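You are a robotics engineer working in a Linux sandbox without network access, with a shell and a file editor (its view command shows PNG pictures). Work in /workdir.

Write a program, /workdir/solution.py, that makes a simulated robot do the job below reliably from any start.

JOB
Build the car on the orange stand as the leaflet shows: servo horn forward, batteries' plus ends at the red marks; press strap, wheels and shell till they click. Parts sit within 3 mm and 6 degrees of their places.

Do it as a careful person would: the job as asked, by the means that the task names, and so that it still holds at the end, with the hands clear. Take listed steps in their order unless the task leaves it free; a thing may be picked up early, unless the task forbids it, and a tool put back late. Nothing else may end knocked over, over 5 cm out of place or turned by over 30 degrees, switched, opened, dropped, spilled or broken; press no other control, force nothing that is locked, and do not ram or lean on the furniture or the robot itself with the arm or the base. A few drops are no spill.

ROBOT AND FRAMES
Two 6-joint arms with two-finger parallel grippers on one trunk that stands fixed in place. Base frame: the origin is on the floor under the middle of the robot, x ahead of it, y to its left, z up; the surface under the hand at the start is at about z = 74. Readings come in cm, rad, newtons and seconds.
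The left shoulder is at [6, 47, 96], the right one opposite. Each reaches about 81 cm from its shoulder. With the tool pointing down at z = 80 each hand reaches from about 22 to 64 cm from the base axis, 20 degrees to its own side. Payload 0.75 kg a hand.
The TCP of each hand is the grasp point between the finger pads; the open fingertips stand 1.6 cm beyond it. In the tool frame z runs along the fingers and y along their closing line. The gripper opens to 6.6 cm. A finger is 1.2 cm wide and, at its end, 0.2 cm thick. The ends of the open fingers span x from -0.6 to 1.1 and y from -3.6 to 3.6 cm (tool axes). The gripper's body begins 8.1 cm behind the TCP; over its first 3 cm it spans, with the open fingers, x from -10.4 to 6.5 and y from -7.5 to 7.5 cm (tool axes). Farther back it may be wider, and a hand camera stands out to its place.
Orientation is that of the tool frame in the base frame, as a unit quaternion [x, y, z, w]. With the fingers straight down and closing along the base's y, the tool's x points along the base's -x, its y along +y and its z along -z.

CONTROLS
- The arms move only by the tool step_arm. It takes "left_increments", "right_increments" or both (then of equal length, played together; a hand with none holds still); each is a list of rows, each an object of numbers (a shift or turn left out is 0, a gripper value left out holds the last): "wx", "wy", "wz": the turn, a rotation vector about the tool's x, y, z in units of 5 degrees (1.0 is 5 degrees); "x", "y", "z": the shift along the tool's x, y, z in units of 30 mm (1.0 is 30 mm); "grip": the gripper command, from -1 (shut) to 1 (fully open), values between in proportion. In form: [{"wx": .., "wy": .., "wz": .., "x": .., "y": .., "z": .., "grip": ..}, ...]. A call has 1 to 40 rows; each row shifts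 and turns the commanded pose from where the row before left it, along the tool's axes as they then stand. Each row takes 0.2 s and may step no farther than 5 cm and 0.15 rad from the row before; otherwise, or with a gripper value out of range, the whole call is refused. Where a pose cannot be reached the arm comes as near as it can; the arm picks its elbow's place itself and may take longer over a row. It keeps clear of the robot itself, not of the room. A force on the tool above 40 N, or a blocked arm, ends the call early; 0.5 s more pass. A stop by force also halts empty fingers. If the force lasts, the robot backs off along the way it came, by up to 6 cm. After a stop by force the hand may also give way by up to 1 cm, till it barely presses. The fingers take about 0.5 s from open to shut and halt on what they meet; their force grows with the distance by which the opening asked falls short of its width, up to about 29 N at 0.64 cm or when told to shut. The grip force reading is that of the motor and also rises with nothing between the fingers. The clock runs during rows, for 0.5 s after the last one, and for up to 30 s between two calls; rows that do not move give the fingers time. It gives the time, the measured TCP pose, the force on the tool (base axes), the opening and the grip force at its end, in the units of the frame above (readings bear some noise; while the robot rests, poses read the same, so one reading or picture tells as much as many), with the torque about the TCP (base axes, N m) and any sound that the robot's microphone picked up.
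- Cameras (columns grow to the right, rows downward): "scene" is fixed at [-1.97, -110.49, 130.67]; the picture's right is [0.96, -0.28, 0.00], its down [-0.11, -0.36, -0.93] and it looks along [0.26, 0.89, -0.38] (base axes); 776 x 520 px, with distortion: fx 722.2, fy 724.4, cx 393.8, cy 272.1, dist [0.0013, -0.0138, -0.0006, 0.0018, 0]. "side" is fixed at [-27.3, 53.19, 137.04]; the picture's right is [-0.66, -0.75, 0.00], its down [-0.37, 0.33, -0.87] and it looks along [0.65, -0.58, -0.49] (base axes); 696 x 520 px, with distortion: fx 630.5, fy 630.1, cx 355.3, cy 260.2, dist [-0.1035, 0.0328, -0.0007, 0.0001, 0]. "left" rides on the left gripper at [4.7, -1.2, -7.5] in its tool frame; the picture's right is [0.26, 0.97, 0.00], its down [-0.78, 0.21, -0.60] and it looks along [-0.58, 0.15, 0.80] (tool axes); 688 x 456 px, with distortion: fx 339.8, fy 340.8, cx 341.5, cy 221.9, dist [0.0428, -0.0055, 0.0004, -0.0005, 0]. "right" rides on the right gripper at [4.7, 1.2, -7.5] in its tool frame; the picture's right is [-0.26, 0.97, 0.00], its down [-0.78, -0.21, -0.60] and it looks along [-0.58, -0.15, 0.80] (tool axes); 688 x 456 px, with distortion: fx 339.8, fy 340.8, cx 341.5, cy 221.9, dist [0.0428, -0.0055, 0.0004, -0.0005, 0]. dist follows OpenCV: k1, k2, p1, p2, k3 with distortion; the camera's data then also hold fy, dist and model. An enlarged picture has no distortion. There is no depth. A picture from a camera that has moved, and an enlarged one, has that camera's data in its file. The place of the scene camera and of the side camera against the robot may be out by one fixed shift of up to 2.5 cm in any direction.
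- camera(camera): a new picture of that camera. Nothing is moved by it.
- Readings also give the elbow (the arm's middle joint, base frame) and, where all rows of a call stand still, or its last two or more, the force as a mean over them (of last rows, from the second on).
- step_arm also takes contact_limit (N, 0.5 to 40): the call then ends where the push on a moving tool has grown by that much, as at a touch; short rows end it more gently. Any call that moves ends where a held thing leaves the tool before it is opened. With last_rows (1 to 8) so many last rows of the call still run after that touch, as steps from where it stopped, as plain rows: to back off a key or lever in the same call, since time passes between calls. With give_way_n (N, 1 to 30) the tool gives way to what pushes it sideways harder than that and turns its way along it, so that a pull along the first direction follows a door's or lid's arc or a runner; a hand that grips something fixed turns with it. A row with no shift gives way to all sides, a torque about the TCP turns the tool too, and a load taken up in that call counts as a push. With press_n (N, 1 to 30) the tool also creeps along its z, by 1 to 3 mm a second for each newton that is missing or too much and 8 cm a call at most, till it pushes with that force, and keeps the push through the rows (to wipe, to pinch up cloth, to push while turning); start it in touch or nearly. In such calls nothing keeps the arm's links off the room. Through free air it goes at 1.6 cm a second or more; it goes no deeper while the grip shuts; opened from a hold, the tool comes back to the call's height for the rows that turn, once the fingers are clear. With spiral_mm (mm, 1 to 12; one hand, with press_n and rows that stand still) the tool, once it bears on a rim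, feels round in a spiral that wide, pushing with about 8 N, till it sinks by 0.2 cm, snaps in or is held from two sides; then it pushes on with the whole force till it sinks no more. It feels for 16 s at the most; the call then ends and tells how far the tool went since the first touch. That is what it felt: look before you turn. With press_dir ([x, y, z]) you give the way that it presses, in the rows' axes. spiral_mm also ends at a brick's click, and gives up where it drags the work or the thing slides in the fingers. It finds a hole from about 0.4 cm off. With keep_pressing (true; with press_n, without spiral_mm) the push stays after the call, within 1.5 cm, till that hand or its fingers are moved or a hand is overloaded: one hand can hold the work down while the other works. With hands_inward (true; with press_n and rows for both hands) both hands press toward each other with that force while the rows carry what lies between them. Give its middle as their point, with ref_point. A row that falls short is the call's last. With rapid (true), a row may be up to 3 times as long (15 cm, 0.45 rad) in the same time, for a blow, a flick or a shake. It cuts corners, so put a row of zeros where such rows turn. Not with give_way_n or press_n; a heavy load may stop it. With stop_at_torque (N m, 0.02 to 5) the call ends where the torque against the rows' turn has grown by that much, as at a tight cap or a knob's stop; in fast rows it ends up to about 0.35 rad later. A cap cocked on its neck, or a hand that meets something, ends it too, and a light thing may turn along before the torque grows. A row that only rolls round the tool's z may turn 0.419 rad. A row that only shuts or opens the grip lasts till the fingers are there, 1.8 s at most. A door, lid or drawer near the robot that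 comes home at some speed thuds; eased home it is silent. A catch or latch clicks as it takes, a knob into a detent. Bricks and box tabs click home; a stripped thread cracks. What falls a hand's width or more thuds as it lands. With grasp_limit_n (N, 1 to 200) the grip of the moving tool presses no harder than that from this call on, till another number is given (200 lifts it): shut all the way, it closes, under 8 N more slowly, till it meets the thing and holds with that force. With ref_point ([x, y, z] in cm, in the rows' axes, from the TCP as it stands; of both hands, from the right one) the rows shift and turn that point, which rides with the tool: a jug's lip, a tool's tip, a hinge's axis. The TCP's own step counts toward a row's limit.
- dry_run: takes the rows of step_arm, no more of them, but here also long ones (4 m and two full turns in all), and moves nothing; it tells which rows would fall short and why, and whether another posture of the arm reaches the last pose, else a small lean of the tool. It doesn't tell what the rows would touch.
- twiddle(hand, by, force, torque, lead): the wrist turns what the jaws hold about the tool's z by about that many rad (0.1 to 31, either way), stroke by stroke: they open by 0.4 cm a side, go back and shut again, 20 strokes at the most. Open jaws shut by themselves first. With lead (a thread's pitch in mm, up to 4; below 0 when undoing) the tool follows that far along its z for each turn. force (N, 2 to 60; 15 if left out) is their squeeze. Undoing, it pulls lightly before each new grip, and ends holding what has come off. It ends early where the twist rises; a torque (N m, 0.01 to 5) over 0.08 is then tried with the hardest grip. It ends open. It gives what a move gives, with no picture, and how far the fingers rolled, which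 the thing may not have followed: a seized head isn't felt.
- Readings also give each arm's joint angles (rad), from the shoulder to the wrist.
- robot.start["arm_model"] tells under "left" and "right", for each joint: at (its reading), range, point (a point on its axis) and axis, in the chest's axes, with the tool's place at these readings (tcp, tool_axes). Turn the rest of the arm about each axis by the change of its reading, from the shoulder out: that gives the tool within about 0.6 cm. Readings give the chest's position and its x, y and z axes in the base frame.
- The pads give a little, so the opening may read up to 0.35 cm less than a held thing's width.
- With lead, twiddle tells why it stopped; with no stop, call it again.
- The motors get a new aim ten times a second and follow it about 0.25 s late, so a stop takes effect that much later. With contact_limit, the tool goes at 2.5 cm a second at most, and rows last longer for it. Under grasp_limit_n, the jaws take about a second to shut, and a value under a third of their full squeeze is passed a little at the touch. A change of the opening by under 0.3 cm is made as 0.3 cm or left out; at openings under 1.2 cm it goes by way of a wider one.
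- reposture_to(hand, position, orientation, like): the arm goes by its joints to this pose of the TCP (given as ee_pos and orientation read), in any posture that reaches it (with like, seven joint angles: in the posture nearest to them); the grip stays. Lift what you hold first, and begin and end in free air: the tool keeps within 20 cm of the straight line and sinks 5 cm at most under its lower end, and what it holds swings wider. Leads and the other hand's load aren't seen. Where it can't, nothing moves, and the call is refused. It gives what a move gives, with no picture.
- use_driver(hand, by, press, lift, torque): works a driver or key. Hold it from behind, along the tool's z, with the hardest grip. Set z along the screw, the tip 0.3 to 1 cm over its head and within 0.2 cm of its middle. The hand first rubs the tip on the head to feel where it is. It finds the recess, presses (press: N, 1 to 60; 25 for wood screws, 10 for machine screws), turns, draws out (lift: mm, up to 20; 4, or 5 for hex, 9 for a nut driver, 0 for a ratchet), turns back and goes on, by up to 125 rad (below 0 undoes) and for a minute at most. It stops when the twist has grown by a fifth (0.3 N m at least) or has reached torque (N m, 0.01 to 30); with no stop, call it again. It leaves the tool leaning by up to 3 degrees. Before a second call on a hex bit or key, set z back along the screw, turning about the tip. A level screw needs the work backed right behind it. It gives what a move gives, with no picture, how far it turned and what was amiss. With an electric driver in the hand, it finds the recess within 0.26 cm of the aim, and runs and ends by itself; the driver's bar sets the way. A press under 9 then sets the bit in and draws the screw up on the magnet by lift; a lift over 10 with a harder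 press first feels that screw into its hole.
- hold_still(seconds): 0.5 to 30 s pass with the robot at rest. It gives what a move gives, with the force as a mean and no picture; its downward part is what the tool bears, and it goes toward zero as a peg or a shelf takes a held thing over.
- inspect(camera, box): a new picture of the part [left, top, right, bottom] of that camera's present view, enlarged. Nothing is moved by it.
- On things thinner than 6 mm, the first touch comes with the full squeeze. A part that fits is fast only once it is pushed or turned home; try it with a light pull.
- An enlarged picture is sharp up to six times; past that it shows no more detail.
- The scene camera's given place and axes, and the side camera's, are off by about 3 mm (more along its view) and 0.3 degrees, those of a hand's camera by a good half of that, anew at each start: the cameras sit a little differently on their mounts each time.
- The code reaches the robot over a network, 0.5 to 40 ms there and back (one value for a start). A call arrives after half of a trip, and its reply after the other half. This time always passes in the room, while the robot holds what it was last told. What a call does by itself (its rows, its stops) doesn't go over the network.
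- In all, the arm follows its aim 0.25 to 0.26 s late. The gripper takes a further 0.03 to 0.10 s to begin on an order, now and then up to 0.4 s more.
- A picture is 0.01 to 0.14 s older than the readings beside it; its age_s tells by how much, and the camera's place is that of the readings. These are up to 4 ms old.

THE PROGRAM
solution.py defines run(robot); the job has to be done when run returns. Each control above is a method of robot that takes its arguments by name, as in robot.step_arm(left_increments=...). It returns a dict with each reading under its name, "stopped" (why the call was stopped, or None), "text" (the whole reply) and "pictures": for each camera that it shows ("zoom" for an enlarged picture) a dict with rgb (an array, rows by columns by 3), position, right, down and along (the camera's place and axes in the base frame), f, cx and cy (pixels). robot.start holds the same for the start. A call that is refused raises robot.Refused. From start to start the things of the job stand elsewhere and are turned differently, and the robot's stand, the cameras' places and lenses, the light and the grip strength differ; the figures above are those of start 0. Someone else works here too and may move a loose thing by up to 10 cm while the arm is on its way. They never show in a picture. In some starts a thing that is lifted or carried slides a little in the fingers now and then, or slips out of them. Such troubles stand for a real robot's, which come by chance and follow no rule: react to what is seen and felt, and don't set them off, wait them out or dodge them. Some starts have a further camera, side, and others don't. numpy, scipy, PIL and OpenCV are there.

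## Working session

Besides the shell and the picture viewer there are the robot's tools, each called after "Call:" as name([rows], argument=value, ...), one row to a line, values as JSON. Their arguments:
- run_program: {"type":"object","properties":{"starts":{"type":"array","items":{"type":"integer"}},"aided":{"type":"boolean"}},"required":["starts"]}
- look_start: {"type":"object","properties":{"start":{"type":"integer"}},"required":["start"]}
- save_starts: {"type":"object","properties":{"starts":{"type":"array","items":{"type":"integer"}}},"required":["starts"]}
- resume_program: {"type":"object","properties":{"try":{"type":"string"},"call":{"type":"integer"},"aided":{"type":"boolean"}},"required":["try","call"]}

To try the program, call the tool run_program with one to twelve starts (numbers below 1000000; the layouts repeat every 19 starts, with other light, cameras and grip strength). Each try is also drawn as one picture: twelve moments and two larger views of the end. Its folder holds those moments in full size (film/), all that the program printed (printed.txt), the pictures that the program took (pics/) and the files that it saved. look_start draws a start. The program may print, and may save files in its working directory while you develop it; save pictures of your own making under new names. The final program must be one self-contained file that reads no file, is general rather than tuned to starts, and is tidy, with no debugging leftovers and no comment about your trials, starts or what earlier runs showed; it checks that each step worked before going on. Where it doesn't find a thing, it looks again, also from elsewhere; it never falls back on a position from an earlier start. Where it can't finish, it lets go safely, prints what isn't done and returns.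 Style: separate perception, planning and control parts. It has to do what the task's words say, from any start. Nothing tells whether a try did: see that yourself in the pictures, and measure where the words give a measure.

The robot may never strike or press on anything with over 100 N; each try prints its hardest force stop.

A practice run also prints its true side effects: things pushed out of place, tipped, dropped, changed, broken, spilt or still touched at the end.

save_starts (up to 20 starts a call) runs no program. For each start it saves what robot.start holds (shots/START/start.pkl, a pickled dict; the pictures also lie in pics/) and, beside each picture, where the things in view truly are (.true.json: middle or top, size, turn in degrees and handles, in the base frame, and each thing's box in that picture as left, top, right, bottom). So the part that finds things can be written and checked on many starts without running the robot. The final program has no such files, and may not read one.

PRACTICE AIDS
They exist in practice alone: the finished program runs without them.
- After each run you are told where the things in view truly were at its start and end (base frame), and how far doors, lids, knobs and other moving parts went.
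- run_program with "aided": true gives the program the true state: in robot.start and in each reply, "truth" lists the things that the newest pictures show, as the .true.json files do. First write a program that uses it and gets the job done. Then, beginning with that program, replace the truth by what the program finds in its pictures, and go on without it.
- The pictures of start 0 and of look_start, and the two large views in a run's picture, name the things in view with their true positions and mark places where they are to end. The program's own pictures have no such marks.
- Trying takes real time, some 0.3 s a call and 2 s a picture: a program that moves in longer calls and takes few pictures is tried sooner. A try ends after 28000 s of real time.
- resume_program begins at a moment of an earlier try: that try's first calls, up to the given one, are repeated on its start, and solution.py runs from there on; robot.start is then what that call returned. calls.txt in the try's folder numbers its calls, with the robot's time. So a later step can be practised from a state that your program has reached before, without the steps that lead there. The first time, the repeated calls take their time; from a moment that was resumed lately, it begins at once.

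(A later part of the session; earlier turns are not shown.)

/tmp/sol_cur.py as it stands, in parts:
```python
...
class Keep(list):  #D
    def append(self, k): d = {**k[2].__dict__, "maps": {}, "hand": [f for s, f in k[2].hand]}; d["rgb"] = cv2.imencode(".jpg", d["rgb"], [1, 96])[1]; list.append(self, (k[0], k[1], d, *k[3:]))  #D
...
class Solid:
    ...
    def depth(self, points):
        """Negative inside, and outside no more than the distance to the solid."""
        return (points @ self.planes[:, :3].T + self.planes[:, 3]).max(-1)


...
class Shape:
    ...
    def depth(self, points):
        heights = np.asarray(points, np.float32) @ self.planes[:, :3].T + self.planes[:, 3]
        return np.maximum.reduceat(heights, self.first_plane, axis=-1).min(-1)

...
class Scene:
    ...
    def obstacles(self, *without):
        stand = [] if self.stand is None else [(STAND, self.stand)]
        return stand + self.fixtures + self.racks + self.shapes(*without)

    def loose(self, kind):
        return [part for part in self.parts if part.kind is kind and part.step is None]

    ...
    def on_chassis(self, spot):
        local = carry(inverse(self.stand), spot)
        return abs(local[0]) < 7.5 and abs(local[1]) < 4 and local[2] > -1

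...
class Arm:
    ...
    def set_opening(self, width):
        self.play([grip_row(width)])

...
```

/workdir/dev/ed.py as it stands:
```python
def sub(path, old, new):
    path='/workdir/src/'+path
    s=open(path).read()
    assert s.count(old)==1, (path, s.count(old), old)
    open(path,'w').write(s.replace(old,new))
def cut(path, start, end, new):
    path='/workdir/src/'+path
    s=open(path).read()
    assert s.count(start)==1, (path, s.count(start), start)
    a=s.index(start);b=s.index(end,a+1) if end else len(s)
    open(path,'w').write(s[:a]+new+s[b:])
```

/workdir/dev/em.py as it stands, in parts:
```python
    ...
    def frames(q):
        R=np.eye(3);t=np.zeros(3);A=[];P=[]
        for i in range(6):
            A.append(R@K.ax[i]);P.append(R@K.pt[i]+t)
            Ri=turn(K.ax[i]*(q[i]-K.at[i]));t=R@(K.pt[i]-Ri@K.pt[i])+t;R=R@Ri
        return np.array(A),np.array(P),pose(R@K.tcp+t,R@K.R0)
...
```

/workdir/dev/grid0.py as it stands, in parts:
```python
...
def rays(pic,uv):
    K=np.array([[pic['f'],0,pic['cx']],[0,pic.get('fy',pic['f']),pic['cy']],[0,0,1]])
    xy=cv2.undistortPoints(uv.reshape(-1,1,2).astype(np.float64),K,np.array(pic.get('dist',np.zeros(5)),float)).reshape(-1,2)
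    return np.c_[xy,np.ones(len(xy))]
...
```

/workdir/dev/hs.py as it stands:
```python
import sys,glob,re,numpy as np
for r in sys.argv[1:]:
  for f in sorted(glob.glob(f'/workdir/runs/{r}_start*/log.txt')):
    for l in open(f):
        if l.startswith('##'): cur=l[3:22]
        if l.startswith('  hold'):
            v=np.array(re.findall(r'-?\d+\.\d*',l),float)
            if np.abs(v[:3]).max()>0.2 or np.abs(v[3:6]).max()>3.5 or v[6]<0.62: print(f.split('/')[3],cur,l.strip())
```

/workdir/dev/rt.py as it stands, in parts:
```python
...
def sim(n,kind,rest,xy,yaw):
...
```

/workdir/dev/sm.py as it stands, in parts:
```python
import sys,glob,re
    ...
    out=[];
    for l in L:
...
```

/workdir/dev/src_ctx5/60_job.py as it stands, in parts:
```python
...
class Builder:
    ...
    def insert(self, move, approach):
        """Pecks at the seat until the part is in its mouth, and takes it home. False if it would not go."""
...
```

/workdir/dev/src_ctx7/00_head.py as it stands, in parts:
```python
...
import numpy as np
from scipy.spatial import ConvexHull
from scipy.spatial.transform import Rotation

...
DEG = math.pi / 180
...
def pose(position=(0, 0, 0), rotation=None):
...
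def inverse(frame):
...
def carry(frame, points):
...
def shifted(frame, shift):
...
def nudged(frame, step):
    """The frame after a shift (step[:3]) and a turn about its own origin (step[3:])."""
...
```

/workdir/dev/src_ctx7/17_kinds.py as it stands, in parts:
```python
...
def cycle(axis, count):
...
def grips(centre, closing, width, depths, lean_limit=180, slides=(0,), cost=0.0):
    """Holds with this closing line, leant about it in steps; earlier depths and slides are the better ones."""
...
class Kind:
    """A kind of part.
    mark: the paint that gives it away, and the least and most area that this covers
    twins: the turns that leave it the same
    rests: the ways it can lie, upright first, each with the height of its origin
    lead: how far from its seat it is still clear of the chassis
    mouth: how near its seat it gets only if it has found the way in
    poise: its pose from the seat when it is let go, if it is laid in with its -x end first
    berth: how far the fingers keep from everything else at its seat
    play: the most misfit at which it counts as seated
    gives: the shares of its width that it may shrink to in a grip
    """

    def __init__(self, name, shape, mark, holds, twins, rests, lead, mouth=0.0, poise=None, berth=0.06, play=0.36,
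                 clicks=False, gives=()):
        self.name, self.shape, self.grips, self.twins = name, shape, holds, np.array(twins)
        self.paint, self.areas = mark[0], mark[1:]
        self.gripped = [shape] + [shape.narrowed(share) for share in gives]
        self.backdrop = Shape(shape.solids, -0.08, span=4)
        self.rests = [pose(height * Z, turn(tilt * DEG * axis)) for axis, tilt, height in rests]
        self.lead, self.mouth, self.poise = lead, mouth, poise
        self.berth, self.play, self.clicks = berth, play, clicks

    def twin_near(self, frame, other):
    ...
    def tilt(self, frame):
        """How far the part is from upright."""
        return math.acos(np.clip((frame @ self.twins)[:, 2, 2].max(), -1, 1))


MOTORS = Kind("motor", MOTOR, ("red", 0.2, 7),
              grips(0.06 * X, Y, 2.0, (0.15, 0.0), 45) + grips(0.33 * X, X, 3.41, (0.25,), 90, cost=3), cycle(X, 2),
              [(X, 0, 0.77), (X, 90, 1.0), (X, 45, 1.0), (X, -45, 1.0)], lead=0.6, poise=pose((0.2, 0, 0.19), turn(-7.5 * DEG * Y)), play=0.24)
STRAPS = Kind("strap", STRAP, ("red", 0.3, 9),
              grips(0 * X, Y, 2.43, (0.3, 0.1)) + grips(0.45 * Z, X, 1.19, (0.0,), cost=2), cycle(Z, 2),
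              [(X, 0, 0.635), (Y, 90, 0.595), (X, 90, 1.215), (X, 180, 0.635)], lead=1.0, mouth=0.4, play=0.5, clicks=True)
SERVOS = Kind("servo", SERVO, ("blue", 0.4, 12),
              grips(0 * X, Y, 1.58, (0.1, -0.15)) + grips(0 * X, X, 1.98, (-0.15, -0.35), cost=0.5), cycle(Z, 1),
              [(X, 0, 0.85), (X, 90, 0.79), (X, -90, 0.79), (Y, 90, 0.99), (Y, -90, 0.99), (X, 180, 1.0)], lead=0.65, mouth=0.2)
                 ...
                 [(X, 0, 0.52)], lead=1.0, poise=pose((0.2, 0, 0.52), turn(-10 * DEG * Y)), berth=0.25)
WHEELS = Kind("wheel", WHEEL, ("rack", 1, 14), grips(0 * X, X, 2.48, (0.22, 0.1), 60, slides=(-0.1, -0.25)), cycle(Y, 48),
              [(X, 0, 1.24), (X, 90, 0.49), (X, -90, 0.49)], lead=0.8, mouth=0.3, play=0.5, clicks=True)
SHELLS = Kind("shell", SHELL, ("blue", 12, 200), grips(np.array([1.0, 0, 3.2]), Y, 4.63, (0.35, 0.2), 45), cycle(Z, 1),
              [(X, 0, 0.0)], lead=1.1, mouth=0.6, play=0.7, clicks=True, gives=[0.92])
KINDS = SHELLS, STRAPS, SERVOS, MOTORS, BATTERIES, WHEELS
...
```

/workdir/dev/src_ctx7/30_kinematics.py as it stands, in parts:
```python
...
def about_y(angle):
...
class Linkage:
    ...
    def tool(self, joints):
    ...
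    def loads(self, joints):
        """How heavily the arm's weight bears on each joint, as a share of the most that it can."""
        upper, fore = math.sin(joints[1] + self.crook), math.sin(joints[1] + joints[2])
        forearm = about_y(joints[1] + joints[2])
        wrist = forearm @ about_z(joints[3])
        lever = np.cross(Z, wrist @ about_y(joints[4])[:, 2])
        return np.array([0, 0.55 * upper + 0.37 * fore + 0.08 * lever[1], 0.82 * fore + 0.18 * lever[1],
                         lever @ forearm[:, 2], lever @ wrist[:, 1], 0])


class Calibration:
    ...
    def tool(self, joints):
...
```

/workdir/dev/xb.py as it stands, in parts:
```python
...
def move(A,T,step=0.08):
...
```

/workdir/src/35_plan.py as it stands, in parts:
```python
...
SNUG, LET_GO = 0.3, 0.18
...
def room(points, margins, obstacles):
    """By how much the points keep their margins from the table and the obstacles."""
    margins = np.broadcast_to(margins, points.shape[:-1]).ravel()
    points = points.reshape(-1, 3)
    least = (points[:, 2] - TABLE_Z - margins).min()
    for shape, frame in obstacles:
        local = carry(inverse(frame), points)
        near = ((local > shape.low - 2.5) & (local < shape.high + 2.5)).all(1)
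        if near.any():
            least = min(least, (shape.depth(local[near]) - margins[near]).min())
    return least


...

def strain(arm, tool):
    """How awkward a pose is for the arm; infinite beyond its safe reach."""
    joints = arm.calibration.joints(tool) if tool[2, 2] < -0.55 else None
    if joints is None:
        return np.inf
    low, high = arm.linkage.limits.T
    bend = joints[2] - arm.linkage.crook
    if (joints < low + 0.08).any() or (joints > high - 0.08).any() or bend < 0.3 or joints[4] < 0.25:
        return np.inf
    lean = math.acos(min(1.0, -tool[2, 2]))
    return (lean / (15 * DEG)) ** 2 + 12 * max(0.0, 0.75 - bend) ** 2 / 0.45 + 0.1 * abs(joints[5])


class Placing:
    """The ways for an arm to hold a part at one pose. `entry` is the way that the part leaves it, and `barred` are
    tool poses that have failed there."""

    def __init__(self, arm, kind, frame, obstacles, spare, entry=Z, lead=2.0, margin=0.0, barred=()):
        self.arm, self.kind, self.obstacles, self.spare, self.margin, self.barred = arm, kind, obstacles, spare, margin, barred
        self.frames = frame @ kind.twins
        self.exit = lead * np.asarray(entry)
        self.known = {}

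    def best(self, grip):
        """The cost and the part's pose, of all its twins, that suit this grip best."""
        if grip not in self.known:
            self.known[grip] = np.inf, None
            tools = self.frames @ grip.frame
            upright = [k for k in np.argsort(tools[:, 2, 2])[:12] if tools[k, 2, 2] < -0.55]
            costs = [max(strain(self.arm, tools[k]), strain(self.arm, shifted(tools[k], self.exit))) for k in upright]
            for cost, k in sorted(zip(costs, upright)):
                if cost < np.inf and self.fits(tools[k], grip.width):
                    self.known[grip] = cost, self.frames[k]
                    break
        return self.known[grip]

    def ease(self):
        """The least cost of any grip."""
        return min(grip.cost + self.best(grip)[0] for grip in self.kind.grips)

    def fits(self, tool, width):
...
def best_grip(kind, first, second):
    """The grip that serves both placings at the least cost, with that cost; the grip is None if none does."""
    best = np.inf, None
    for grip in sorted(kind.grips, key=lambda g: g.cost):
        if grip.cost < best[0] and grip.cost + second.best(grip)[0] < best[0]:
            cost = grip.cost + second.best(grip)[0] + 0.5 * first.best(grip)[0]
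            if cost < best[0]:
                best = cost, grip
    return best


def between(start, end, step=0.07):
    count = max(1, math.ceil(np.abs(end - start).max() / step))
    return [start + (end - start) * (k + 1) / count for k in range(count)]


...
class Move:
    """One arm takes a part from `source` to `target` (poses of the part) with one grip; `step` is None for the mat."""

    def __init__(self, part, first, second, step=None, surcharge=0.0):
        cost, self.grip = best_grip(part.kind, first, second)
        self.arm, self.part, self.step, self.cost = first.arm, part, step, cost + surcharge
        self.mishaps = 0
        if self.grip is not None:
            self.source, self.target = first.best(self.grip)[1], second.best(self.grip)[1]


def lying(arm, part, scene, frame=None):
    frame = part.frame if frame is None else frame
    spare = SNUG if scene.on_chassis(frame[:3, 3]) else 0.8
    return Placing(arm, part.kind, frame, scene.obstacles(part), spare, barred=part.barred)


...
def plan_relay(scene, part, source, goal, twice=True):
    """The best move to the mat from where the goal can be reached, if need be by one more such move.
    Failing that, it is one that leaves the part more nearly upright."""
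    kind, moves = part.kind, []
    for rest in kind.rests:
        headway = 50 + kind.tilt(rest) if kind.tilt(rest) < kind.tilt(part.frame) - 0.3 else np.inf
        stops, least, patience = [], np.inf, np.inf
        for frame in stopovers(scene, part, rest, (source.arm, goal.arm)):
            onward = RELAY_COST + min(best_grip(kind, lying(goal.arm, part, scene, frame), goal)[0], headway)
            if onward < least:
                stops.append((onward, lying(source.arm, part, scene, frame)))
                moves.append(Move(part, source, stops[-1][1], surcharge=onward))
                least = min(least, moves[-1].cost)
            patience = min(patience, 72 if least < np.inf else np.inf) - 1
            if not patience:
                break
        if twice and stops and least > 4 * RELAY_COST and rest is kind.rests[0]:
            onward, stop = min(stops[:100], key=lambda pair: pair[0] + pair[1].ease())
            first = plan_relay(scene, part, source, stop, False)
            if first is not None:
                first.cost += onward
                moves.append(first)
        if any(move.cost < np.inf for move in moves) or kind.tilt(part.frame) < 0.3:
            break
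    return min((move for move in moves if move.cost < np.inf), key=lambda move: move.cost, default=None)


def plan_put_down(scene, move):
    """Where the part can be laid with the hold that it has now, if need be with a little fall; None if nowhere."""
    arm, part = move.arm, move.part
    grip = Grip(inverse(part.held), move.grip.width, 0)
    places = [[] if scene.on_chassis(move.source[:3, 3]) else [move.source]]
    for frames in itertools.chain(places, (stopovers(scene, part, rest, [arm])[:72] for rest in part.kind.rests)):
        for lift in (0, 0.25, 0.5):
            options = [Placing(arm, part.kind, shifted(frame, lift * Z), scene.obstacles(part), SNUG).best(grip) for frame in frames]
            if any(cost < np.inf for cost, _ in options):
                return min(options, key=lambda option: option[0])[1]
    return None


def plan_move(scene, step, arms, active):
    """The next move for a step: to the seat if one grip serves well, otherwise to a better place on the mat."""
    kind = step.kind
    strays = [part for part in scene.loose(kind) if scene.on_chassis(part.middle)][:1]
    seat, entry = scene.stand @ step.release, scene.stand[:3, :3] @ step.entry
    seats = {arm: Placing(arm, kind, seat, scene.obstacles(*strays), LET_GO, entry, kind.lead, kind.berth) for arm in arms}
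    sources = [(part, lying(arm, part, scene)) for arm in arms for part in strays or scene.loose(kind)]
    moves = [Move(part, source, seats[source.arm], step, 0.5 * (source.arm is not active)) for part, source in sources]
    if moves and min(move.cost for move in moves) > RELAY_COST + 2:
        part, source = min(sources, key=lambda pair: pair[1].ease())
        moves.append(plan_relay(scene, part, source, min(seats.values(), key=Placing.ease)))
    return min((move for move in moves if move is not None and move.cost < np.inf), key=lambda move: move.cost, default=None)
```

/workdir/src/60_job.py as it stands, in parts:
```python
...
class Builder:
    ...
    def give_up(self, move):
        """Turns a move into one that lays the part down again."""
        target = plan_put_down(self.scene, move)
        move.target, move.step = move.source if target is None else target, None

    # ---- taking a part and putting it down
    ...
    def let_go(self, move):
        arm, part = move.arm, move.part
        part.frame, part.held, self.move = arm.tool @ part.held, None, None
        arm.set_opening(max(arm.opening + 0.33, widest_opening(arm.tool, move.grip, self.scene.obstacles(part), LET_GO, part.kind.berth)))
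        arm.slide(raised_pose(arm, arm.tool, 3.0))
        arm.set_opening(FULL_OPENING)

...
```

```bash
cd /workdir/dev; cat > /tmp/p.py <<'EOF'
import sys; sys.path.insert(0,'/workdir/dev')
from rt import *
import cProfile,pstats
pr=cProfile.Profile();pr.enable()
print(sim(0,STRAPS,STRAPS.rests[1],(-1,12),51))
pr.disable();pstats.Stats(pr).sort_stats('cumtime').print_stats(22)
EOF
timeout 500 python /tmp/p.py | cut -c1-150
```

```text
L16.1 t205
         120169925 function calls (120169036 primitive calls) in 205.502 seconds

   Ordered by: cumulative time
   List reduced from 307 to 22 due to restriction <22>

   ncalls  tottime  percall  cumtime  percall filename:lineno(function)
        1    0.000    0.000  205.502  205.502 /workdir/dev/rt.py:3(sim)
        1    0.000    0.000  205.495  205.495 /tmp/sol_cur.py:1444(plan_move)
      2/1    0.037    0.018  204.685  204.685 /tmp/sol_cur.py:1404(plan_relay)
     3207    0.531    0.000  204.681    0.064 /tmp/sol_cur.py:1262(best_grip)
  1037248    2.538    0.000  204.171    0.000 /tmp/sol_cur.py:1238(best)
      807    0.002    0.000  171.109    0.212 /tmp/sol_cur.py:1373(__init__)
   110972    0.523    0.000  142.985    0.001 /tmp/sol_cur.py:1255(fits)
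   110972    0.088    0.000  141.840    0.001 {built-in method builtins.all}
   293396    0.203    0.000  141.806    0.000 /tmp/sol_cur.py:1258(<genexpr>)
   182424    1.429    0.000  141.603    0.001 /tmp/sol_cur.py:1210(hand_room)
   182424   38.879    0.000  135.402    0.001 /tmp/sol_cur.py:1197(room)
   361456    2.367    0.000   56.739    0.000 /tmp/sol_cur.py:1215(strain)
   361456    2.581    0.000   52.947    0.000 /tmp/sol_cur.py:1129(joints)
  7455787   37.563    0.000   37.563    0.000 {method 'reduce' of 'numpy.ufunc' objects}
  2919130    1.293    0.000   33.515    0.000 {method 'all' of 'numpy.ndarray' objects}
  4368264   14.571    0.000   27.869    0.000 /tmp/sol_cur.py:43(inverse)
  3104957   25.052    0.000   25.615    0.000 /tmp/sol_cur.py:47(carry)
   318444    3.011    0.000   20.048    0.000 /tmp/sol_cur.py:1093(loads)
  5746832    6.124    0.000   17.369    0.000 /tmp/sol_cur.py:31(pose)
   361456    1.634    0.000   13.928    0.000 /tmp/sol_cur.py:1116(ends)
```

```bash
cd /workdir; for f in runs/0{1[0-9],2[0-8]}_start*/log.txt; do awk -v f=$f '/^##/{cur=$0} /^!!/{ if ($0 ~ /left|slip|leav/) print f, "|", substr(cur,1,60), "|", $0}' $f; done | cut -c6-230; ls runs | wc -l
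```

```text
025_start4/log.txt | ## battery in bay 3 right True from [ 46.11 -28.03  74.92] t | !! Setback the battery has left the hand call 343
028_start102/log.txt | ## body shell left True from [52.73 33.98 74.  ] to [39.18   | !! Interrupted stopped in row 23 (left hand): the held thing left the tool; the commanded pose is now the measured one call 421
028_start106/log.txt | ## body shell left False from [36.54 15.8  74.  ] to [35. -1 | !! Interrupted stopped in row 14 (left hand): the held thing left the tool; the commanded pose is now the measured one call 548
57awk: fatal: cannot open file `runs/01[0-9]_start*/log.txt' for reading: No such file or directory
```

```bash
cd /workdir; ls runs | tr '\n' ' '; echo; grep -l "held thing left" runs/*/calls.txt runs/*/printed.txt runs/*/log.txt 2>/dev/null | tr '\n' ' '; echo; python dev/hs.py 025 026 027 028 | cut -c1-170; for r in 025 026 027 028; do python dev/sm.py $r; done
```

```text
002_start3 003_start3 004_start3 005_start3 006_start3 007_start1 007_start2 008_start3 009_start3 010_start3 011_start3 012_start3 013_start3 014_start1 014_start14 014_start2 014_start25 014_start7 014_start9 015_start1 015_start17 016_start17 017_start17 018_start17 018_start9 019_start17 020_start17 021_start17 022_start1 022_start17 022_start4 023_start1 023_start17 023_start4 024_start17 025_start1 025_start17 025_start4 026_start0 026_start1 026_start12 026_start2 026_start4 026_start5 026_start7 026_start9 027_start100 027_start102 027_start96 027_start97 028_start102 028_start103 028_start105 028_start106 029_start0 029_start2 029_start3 
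runs/017_start17/printed.txt runs/028_start102/log.txt runs/028_start106/log.txt runs/029_start2/log.txt 
025_start1 motor strap left Fa hold [-0.23 -0.   -0.02] [-0.18  0.18 -0.34] 0.94 0.69 0.93
025_start17 motor right True fr hold [-0.11  0.02  0.08] [-0.08 -4.64 -0.04] 0.73 0.38 0.99
025_start17 motor strap left Tr hold [-0.01 -0.01  0.22] [-0.1  -0.83 -0.24] 0.88 0.96 0.94
025_start4 motor left False fr hold [0.   0.02 0.06] [-0.2   4.03 -0.56] 0.59 0.46 0.99
026_start1 motor left False fr hold [-0.04  0.02  0.05] [-0.11  2.32 -0.09] 0.60 0.62 0.99
026_start4 motor left False fr hold [-0.    0.02  0.05] [ 0.17  3.6  -1.3 ] 0.60 0.45 0.99
026_start4 body shell left Fal hold [-0.34  0.02  0.49] [ 0.18 -0.71 -0.06] 0.77 0.60 0.60
026_start9 battery in bay 1 ri hold [-0.1  -0.04 -0.23] [ 0.09  0.18 -0.1 ] 0.90 0.35 0.98
027_start96 motor strap left Fa hold [-0.09 -0.   -0.01] [-0.01  0.21  0.04] 0.01 -0.54 0.95
027_start96 battery in bay 4 ri hold [-0.06 -0.02  0.04] [ 0.04 -4.3   0.27] 0.75 0.52 0.98
027_start97 motor left False fr hold [0.02 0.05 0.02] [-0.13  3.21 -0.37] 0.60 0.46 0.99
027_start97 body shell left Fal hold [0.14 0.02 0.36] [0.91 1.87 0.28] 0.68 0.57 0.66
028_start102 battery in bay 4 ri hold [ 0.04  0.   -0.09] [ 0.   -4.48 -0.08] 0.83 0.27 0.98
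028_start105 steering servo righ hold [0.03 0.01 0.28] [ 0.01 -1.78  0.07] 0.84 0.36 0.96
028_start106 motor right False f hold [-0.16  0.07  0.28] [ 0.91 -0.48  0.66] 0.82 0.67 0.98
028_start106 steering servo righ hold [-0.07 -0.05  0.21] [ 0.04  2.67 -0.56] 0.77 0.59 0.93
028_start106 battery in bay 2 ri hold [-0.33 -0.    0.49] [-0.03 -2.68 -0.64] 0.75 0.52 0.97
028_start106 battery in bay 2 ri hold [-0.27  0.01  0.51] [-0.03 -2.57 -0.58] 0.74 0.48 0.97
028_start106 battery in bay 2 ri hold [ 0.2   0.   -0.36] [0.04 0.87 0.16] 0.82 0.51 0.98
1  motL~: motR:p strL~: strR:p serR~: serR:p batR: batR: batR: batRg: froR:pSuppp reaR:p froR:p reaR:p[no shell can be reache @403][no shell can be reache @406][no shell can be reache @408][no shell can be reache @410][no shell can be reache @412][no shell can be reache @414][no shell can be reache @416][no shell can be reache @418][no shell can be reache @420][no shell can be reache @422][no shell can be reache @424][no shell can be reache @426][no shell can be reache @428][no shell can be reache @430]
4  motL~: motRgg:p strR:p serL:p batR: batR:hh batR: batRg[fingers missed the bat @277] batR:[battery has left the h @343] batR[stopped in row 14 (rig @367] batR[stopped in row 26 (rig @369] batR[stopped in row 26 (rig @371] batR[stopped in row 26 (rig @373] batR[stopped in row 19 (rig @375] batR[stopped in row 26 (rig @377] batR[stopped in row 26 (rig @379] batR[stopped in row 19 (rig @381] batR[stopped in row 26 (rig @383] batR[stopped in row 26 (rig @385] batR[stopped in row 26 (rig @387]
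17  motR:p motR:p motRg[fingers missed the mot @75] motR:p motRg[fingers missed the mot @109] motRg[fingers missed the mot @132] motR:p strL:p serL:pp batR: batR: batR: batR: froR:p reaR:p froL:p reaL:p sheL:p
/workdir/runs/026_start0 no log
1  motL~: motR:l strL~: strR:p serR~: serR:p batR:l batR:l batRgg:l batR:llhl froR:p reaR:p froR:pp reaR:p sheL~: sheR[shell is not where it  @515] sheR[shell is not where it  @518] sheR[shell is not where it  @521] sheR[shell is not where it  @524] sheR[shell is not where it  @527] sheR[shell is not where it  @530] sheR[shell is not where it  @533] sheR[shell is not where it  @536] sheR[shell is not where it  @539] sheR[shell is not where it  @542] sheR[shell is not where it  @545] sheR[shell is not where it  @548] sheR[shell is not where it  @551]
/workdir/runs/026_start2 no log
4  motL~: motR:ll strR:p serL:pp batR:l batR:l batR:l batR:l froR:pp reaR:p froL:p reaL:p sheL~: sheR:p
/workdir/runs/026_start5 no log
/workdir/runs/026_start7 no log
9  motL:ll strL:p serL:p batR:l batR:l batR:l batR:l froR:p reaR:pSup froL:p reaL:pup sheL:p
/workdir/runs/026_start12 no log
96  motL~: motR:l strL~:[strap is not to be see @83] strR:p serR:p batR:l batR:l batR:l batR:lhl froR:p reaR:p froR:p reaR:p sheL~: sheR:p
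97  motL~: motR:l strL~: strR:p serL~: serR:p batR:ll batR:ll batR:l batR:ll froR:p reaR:pp froL:p reaL:pSuSSShp sheL~: sheR:p
100  motR:l strL~: strR:p serR:p batR:l batR:l batR:l batR:l froR:p reaR:p froR:p reaR:p sheL~: sheR:p
102 [no motor can be reache @37][no motor can be reache @54][no motor can be reache @72][no motor can be reache @90][no motor can be reache @108][no motor can be reache @117][no motor can be reache @125][no motor can be reache @142][no motor can be reache @160][no motor can be reache @178][no motor can be reache @187][no motor can be reache @195][no motor can be reache @203][no motor can be reache @211]
102  motR~: motR:l strL:p serL:p batR[battery has moved call @112] batR:l batR:l batR:l batR:lhllhllhl froR:p reaR:pp froL:p reaL:pp sheLg[stopped in row 23 (lef @421][no shell can be reache @447][no shell can be reache @460][no shell can be reache @473][no shell can be reache @486][no shell can be reache @499][no shell can be reache @512][no shell can be reache @524][no shell can be reache @536][no shell can be reache @548][no shell can be reache @560][no shell can be reache @571][no shell can be reache @585][no shell can be reache @598]
103  motR:l strL~: strR:p serR:p batR:l batR:l batR:ll batR:l froR:p reaR:p froR:p reaR:pS sheL~: sheR:p
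105  motR:l strR:p serR:p batR:l batR:l batR:l batR:l froR:pppp reaR:p froR:p reaR:p sheL~: sheR:p
106  motR~: motR:l strR:p serR:p batR:l batR:l batR:llhllhllhl[battery does not go in @270]h batR:llhllhllhll[battery does not go in @369]h batR:l batR:l froR:p reaR:p froR:p reaR:p sheL~g[stopped in row 14 (lef @548] sheL~: sheR:p
```

```bash
cd /workdir/dev; cat > /tmp/e3.py <<'EOF'
from ed import *
sub('00_head.py','from scipy.spatial import ConvexHull\n','from scipy.spatial import ConvexHull, distance\n')
sub('30_kinematics.py','''        lever = np.cross(Z, wrist @ about_y(joints[4])[:, 2])
''','''        hand = wrist @ about_y(joints[4])[:, 2]
        lever = np.array([-hand[1], hand[0], 0])
''')
cut('35_plan.py','''    for shape, frame in obstacles:
        local = carry(inverse(frame), points)
        near''','''    return least''','''    gaps = distance.cdist(np.reshape([carry(frame, shape.middle) for shape, frame in obstacles], (-1, 3)), points)
    for (shape, frame), gap, nearest in zip(obstacles, gaps, gaps.min(1)):
        if nearest < shape.radius + 2.5:
            local = (points - frame[:3, 3]) @ frame[:3, :3]
            near = np.nonzero(gap < shape.radius + 2.5)[0]
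            near = near[(np.abs(local[near] - shape.middle) < shape.high - shape.middle + 2.5).all(1)]
            if len(near):
                least = min(least, (shape.depth(local[near]) - margins[near]).min())
''')
cut('35_plan.py','''            upright = [k for k in np.argsort''','''        return self.known[grip]''','''            for k in np.argsort(tools[:, 2, 2])[:12]:
                if lean_cost(tools[k]) < self.known[grip][0]:
                    cost = max(strain(self.arm, tools[k]), strain(self.arm, shifted(tools[k], self.exit)))
                    if cost < self.known[grip][0] and self.fits(tools[k], grip.width):
                        self.known[grip] = cost, self.frames[k]
''')
cut('35_plan.py','''def strain(arm, tool):''','''class Placing''','''def lean_cost(tool):
    lean = math.acos(np.clip(-tool[2, 2], -1, 1))
    return (lean / (15 * DEG)) ** 2 if lean < 57 * DEG else np.inf


def strain(arm, tool):
    """How awkward a pose is for the arm; infinite beyond its safe reach."""
    joints = arm.calibration.joints(tool) if lean_cost(tool) < np.inf else None
    if joints is None:
        return np.inf
    low, high = arm.linkage.limits.T
    bend = joints[2] - arm.linkage.crook
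    if (joints < low + 0.08).any() or (joints > high - 0.08).any() or bend < 0.3 or joints[4] < 0.25:
        return np.inf
    return lean_cost(tool) + 12 * max(0.0, 0.75 - bend) ** 2 / 0.45 + 0.1 * abs(joints[5])


''')
cut('35_plan.py','''    best = np.inf, None
    for grip in sorted(kind.grips''','''def between''','''    best = np.inf, None
    known, fresh = sorted(((second, 1.0), (first, 0.5)), key=lambda pair: -len(pair[0].known))
    for grip in sorted(kind.grips, key=lambda g: g.cost):
        cost = grip.cost
        for placing, weight in (known, fresh):
            if cost < best[0]:
                cost += weight * placing.best(grip)[0]
        if cost < best[0]:
            best = cost, grip
    return best


''')
EOF
PYTHONPATH=. python /tmp/e3.py; grep -n "distance" ../src/*.py | cut -c1-160;  timeout 500 python /tmp/p.py | cut -c1-150
```

```text
../src/00_head.py:11:from scipy.spatial import ConvexHull, distance
../src/15_shapes.py:20:        """Negative inside, and outside no more than the distance to the solid."""
../src/35_plan.py:36:    gaps = distance.cdist(np.reshape([carry(frame, shape.middle) for shape, frame in obstacles], (-1, 3)), points)
../src/35_plan.py:195:    for distance, lean, yaw in itertools.product((28, 32, 24), (0, 12, 24, 36, 48), (0, -25, -50, 25)):
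../src/35_plan.py:196:        tool = pointing_down(spot, arm.sign * yaw * DEG, lean * DEG) @ pose(-mount[:3, 3] - distance * sight)
../src/35_plan.py:197:        options.append((strain(arm, tool) + abs(yaw) / 25 + abs(distance - 28) / 4, tool))
../src/35_plan.py:239:        clearance = scene.CELL * cv2.distanceTransform(cv2.erode(free, footprint, borderValue=0), cv2.DIST_L2, 3)
../src/50_arm.py:196:        """Strokes between two distances from the goal, and returns how far it missed its aim."""
L16.1 t39
         27907988 function calls (27878384 primitive calls) in 39.224 seconds

   Ordered by: cumulative time
   List reduced from 318 to 22 due to restriction <22>

   ncalls  tottime  percall  cumtime  percall filename:lineno(function)
        1    0.000    0.000   39.224   39.224 /workdir/dev/rt.py:3(sim)
        1    0.000    0.000   39.218   39.218 /tmp/sol_cur.py:1454(plan_move)
      2/1    0.024    0.012   38.669   38.669 /tmp/sol_cur.py:1414(plan_relay)
   952625    1.040    0.000   37.996    0.000 /tmp/sol_cur.py:1246(best)
     3207    0.427    0.000   29.072    0.009 /tmp/sol_cur.py:1269(best_grip)
    42629    0.174    0.000   18.748    0.000 /tmp/sol_cur.py:1262(fits)
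    42629    0.024    0.000   18.342    0.000 {built-in method builtins.all}
    95499    0.055    0.000   18.333    0.000 /tmp/sol_cur.py:1265(<genexpr>)
    52870    0.421    0.000   18.278    0.000 /tmp/sol_cur.py:1214(hand_room)
    52870    5.192    0.000   16.489    0.000 /tmp/sol_cur.py:1198(room)
   131186    0.745    0.000   15.887    0.000 /tmp/sol_cur.py:1224(strain)
   131186    0.913    0.000   13.373    0.000 /tmp/sol_cur.py:1130(joints)
114596/85003    0.033    0.000    9.619    0.000 {built-in method builtins.min}
      104    0.000    0.000    9.600    0.092 /tmp/sol_cur.py:1258(ease)
    30056    0.019    0.000    9.592    0.000 /tmp/sol_cur.py:1260(<genexpr>)
      100    0.000    0.000    9.478    0.095 /tmp/sol_cur.py:1431(<lambda>)
      807    0.002    0.000    7.582    0.009 /tmp/sol_cur.py:1383(__init__)
   131186    0.582    0.000    5.126    0.000 /tmp/sol_cur.py:1117(ends)
   108970    1.145    0.000    4.346    0.000 /tmp/sol_cur.py:153(depth)
   131188    1.640    0.000    3.843    0.000 /tmp/sol_cur.py:1078(joints)
   528054    1.834    0.000    3.446    0.000 /tmp/sol_cur.py:43(inverse)
  1032334    1.097    0.000    3.126    0.000 /tmp/sol_cur.py:31(pose)
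```

```bash
cd /workdir/dev; cat > /tmp/e4.py <<'EOF'
from ed import *
sub('00_head.py','from scipy.spatial import ConvexHull, distance\n','from scipy.spatial import ConvexHull\nfrom scipy.spatial.distance import cdist\n')
sub('35_plan.py','distance.cdist','cdist')
sub('17_kinds.py','''    gives: the shares of its width that it may shrink to in a grip
''','''    gives: the shares of its width that it may shrink to in a grip
    topple: how far it may be tilted when it is put down, and still fall back on its base
''')
sub('17_kinds.py','''clicks=False, gives=()):''','''clicks=False, gives=(), topple=20 * DEG):''')
sub('17_kinds.py','''        self.berth, self.play, self.clicks = berth, play, clicks
''','''        self.berth, self.play, self.clicks, self.topple = berth, play, clicks, topple
''')
sub('17_kinds.py','''        return math.acos(np.clip((frame @ self.twins)[:, 2, 2].max(), -1, 1))
''','''        return math.acos(np.clip((frame @ self.twins)[:, 2, 2].max(), -1, 1))

    def lowest(self, frame):
        return carry(frame, self.shape.corners)[:, 2].min()

    def askew(self, frame):
        """Poses on one of its lower edges, from which the part falls into this pose."""
        tipped = [nudged(frame, np.r_[0, 0, 0, side * self.topple * axis])
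                  for axis in frame[:3, :3].T if abs(axis[2]) < 0.1 for side in (-1, 1)]
        return [shifted(other, (self.lowest(frame) - self.lowest(other)) * Z) for other in tipped]
''')
sub('17_kinds.py','''lead=0.8, mouth=0.3, play=0.5, clicks=True)''','''lead=0.8, mouth=0.3, play=0.5, clicks=True, topple=5 * DEG)''')
sub('35_plan.py','''    """The ways for an arm to hold a part at one pose. `entry` is the way that the part leaves it, and `barred` are
    tool poses that have failed there."""

    def __init__(self, arm, kind, frame, obstacles''','''    """The ways for an arm to hold a part at any of some poses. `entry` is the way that the part leaves them, and
    `barred` are tool poses that have failed there."""

    def __init__(self, arm, kind, frames, obstacles''')
sub('35_plan.py','''        self.frames = frame @ kind.twins
''','''        self.frames = np.vstack([frame @ kind.twins for frame in frames])
''')
sub('35_plan.py','''def lying(arm, part, scene, frame=None):
    frame = part.frame if frame is None else frame
    spare = SNUG if scene.on_chassis(frame[:3, 3]) else 0.8
    return Placing(arm, part.kind, frame, scene.obstacles(part), spare, barred=part.barred)''','''def lying(arm, part, scene, *frames):
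    spare = SNUG if scene.on_chassis(frames[0][:3, 3]) else 0.8
    return Placing(arm, part.kind, frames, scene.obstacles(part), spare, barred=part.barred)''')
sub('35_plan.py','''                stops.append((onward, lying(source.arm, part, scene, frame)))
                moves.append(Move(part, source, stops[-1][1], surcharge=onward))
''','''                stops.append((onward, lying(source.arm, part, scene, frame, *kind.askew(frame) * tipped)))
                moves.append(Move(part, source, stops[-1][1], surcharge=onward))
''')
sub('35_plan.py','''    kind, moves = part.kind, []
    for rest''','''    kind, moves, tipped = part.kind, [], part.kind.tilt(part.frame) > 0.3
    for rest''')
sub('35_plan.py','''for move in moves) or kind.tilt(part.frame) < 0.3:''','''for move in moves) or not tipped:''')
sub('35_plan.py','''Placing(arm, part.kind, shifted(frame, lift * Z), scene''','''Placing(arm, part.kind, [shifted(frame, lift * Z)], scene''')
sub('35_plan.py','''Placing(arm, kind, seat, scene''','''Placing(arm, kind, [seat], scene''')
sub('35_plan.py','''(part, lying(arm, part, scene)) for arm''','''(part, lying(arm, part, scene, part.frame)) for arm''')
sub('35_plan.py','''            self.source, self.target = first.best(self.grip)[1], second.best(self.grip)[1]
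''','''            self.source, self.target = first.best(self.grip)[1], second.best(self.grip)[1]
            self.landing = second.frames[0]
''')
sub('35_plan.py','''    """One arm takes a part from `source` to `target` (poses of the part) with one grip; `step` is None for the mat."""''',
'''    """One arm takes a part from `source` to `target` with one grip, and from there it falls into `landing` (all poses of
    the part); `step` is None for the mat."""''')
sub('60_job.py','''        move.target, move.step = move.source if target is None else target, None
''','''        move.target = move.landing = move.source if target is None else target
        move.step = None
''')
sub('60_job.py','''        part.frame, part.held, self.move = arm.tool @ part.held, None, None
        arm.set_opening(max''','''        part.frame, part.held, self.move = move.landing, None, None
        arm.set_opening(max''')
EOF
PYTHONPATH=. python /tmp/e4.py; sed -i 's/part.frame=kind.settled.*/part.frame=m.landing/' rt.py
(timeout 570 python rt.py strap,servo 0 2 > /tmp/a.txt &) ; timeout 570 python rt.py wheel,motor 0 2 7; cat /tmp/a.txt
```

```text
motor 1 0 [-1. 12.] 51 L~1917.3 R0.8 t18
motor 1 2 [3. 9.] 152 NONE t52
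motor 1 7 [2. 9.] 197 L~1913.9 L0.9 t8
motor 2 0 [-5. 11.] 193 L~197.6 R0.9 t2
motor 2 2 [-2. 11.] 109 L~1910.3 R3.0 t6
motor 2 7 [-1.  8.] 145 L~197.5 L0.9 t2
motor 3 0 [-3.  9.] 270 L~197.6 R1.0 t1
motor 3 2 [-3. 10.] 353 L~199.1 R3.0 t1
motor 3 7 [ 3. 11.] 194 L~198.0 L0.9 t2
wheel 1 0 [-3.  8.] 349 NONE t179
wheel 1 2 [-1.  8.] 224 NONE t113
wheel 1 7 [ 1. 10.] 330 NONE t140
strap 1 0 [-1. 12.] 51 L~1911.1 R1.1 t18
strap 1 2 [3. 9.] 152 L~1913.3 R3.4 t15
strap 2 0 [2. 9.] 197 L~1912.6 R1.0 t18
strap 2 2 [-5. 11.] 193 L~1914.8 R3.3 t15
strap 3 0 [-2. 11.] 109 L~11065.9 L~1914.6 R0.6 t78
strap 3 2 [-1.  8.] 145 L~10968.5 L~1914.7 R3.3 t42
servo 1 0 [-3.  9.] 270 L~1911.2 R1.2 t16
servo 1 2 [-3. 10.] 353 L~9014.4 L~1910.9 R0.8 t27
servo 2 0 [ 3. 11.] 194 L~9013.8 L~1911.1 R1.1 t39
servo 2 2 [-3.  8.] 349 L~1910.8 R0.8 t11
servo 3 0 [-1.  8.] 224 NONE t33
servo 3 2 [ 1. 10.] 330 L~9017.6 L~1910.3 R0.8 t37
servo 4 0 [-5. 10.] 165 L~1914.1 R0.6 t23
servo 4 2 [-5. 10.] 306 L~1912.2 R0.8 t11
servo 5 0 [-0.  9.] 302 NONE t36
servo 5 2 [-1. 10.] 271 L~10921.3 L~1910.9 R0.8 t30
```

```bash
cd /workdir/dev; cat > /tmp/p.py <<'EOF'
import sys; sys.path.insert(0,'/workdir/dev')
from rt import *
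import rt,ld
def pm(sc,step,arms,active):
    part=sc.loose(step.kind)[0]
    for arm in arms:
        P=lying(arm,part,sc,part.frame)
        ok=[(g,P.best(g)) for g in step.kind.grips if P.best(g)[0]<np.inf]
        print(arm.side,len(ok),sorted({(round(g.width,1),int(round(math.degrees(math.acos(-(b[1]@g.frame)[2,2])))), tuple(np.round(g.frame[:3,2],1))) for g,b in ok})[-5:])
rt.plan_move=pm
for n,k,r,xy,yaw in ((2,MOTORS,1,(3,9),152),(0,SERVOS,3,(-1,8),224),(0,SERVOS,5,(0,9),302),(0,WHEELS,1,(-3,8),349),(0,WHEELS,2,(-3,8),349)):
    print(k.name,r);sim(n,k,k.rests[r],xy,yaw)
EOF
timeout 500 python /tmp/p.py | sed 's/np.float64//g' | cut -c1-250
```

```text
motor 1
right 0 []
left 0 []
servo 3
right 4 [(1.6, 0, ((1.0), (0.0), (-0.0))), (1.6, 8, ((1.0), (0.0), (-0.1)))]
left 18 [(1.6, 8, ((1.0), (0.0), (-0.1))), (1.6, 8, ((1.0), (0.0), (0.1))), (1.6, 15, ((1.0), (0.0), (0.3))), (1.6, 23, ((0.9), (0.0), (0.4))), (1.6, 30, ((0.9), (0.0), (0.5)))]
servo 5
right 9 [(1.6, 15, ((-0.3), (0.0), (1.0))), (2.0, 8, ((0.0), (-0.1), (1.0))), (2.0, 15, ((0.0), (-0.3), (1.0)))]
left 32 [(2.0, 8, ((0.0), (-0.1), (1.0))), (2.0, 8, ((0.0), (0.1), (1.0))), (2.0, 15, ((0.0), (-0.3), (1.0))), (2.0, 15, ((0.0), (0.3), (1.0))), (2.0, 23, ((0.0), (0.4), (0.9)))]
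wheel 1
right 0 []
left 0 []
wheel 2
right 0 []
left 20 [(2.5, 30, ((0.0), (0.9), (-0.5))), (2.5, 38, ((0.0), (0.8), (-0.6))), (2.5, 45, ((0.0), (0.7), (-0.7)))]
```

```bash
cd /workdir/dev; cat > /tmp/e5.py <<'EOF'
from ed import *
sub('35_plan.py','''    def ease(self):
        """The least cost of any grip."""
        return min(grip.cost + self.best(grip)[0] for grip in self.kind.grips)
''','''    def ease(self, origin=None):
        """The least cost of any grip, with that of its lean where the part is to come from."""
        leans = [0 if origin is None else min(0.5 * lean_cost(origin @ grip.frame), 20) for grip in self.kind.grips]
        return min(grip.cost + lean + self.best(grip)[0] for grip, lean in zip(self.kind.grips, leans))
''')
sub('35_plan.py','''pair[0] + pair[1].ease())
            first''','''pair[0] + pair[1].ease(part.frame if tipped else None))
            first''')
sub('17_kinds.py','''              grips(0.06 * X, Y, 2.0, (0.15, 0.0), 45) + grips(0.33 * X, X, 3.41, (0.25,), 90, cost=3), cycle(X, 2),
''','''              grips(0.06 * X, Y, 2.0, (0.15, 0.0), 45) + grips(0.33 * X, X, 3.41, (0.25,), 90, cost=3)
              + grips(0.06 * X, Z, 1.54, (0.15,), 30, cost=3), cycle(X, 2),
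''')
sub('17_kinds.py','''WHEELS = Kind("wheel", WHEEL, ("rack", 1, 14), grips(0 * X, X, 2.48, (0.22, 0.1), 60, slides=(-0.1, -0.25)), cycle(Y, 48),
''','''WHEELS = Kind("wheel", WHEEL, ("rack", 1, 14),
              grips(0 * X, X, 2.48, (0.22, 0.1), 60, slides=(-0.1, -0.25)) + grips(0 * X, X, 2.48, (0.15,), 60, slides=(0.1,), cost=2),
              cycle(Y, 48),
''')
EOF
PYTHONPATH=. python /tmp/e5.py; cat > /tmp/q.py <<'EOF'
import sys; sys.path.insert(0,'/workdir/dev')
from rt import *
for n,k,r,xy,yaw in eval(sys.argv[1]):
    print(k.name,r,sim(n,k,k.rests[r],xy,yaw),flush=True)
EOF
(timeout 570 python /tmp/q.py "((2,MOTORS,1,(3,9),152),(0,SERVOS,3,(-1,8),224),(0,SERVOS,5,(0,9),302),(2,WHEELS,2,(-3,-8),49))" > /tmp/a.txt &) ; timeout 570 python /tmp/q.py "((0,WHEELS,1,(-3,8),349),(0,WHEELS,2,(-3,8),349),(2,WHEELS,1,(-3,-8),49))"; sleep 20; cat /tmp/a.txt
```

```text
wheel 1 NONE t294
wheel 2 L~415.5 R1.7 t61
wheel 1 R17.6 t72
motor 1 L~9022.2 L~1915.5 R3.0 t23
servo 3 L~9012.9 L~1910.6 R1.1 t50
servo 5 L~10968.2 L~1911.2 R1.1 t54
wheel 2 NONE t199
```

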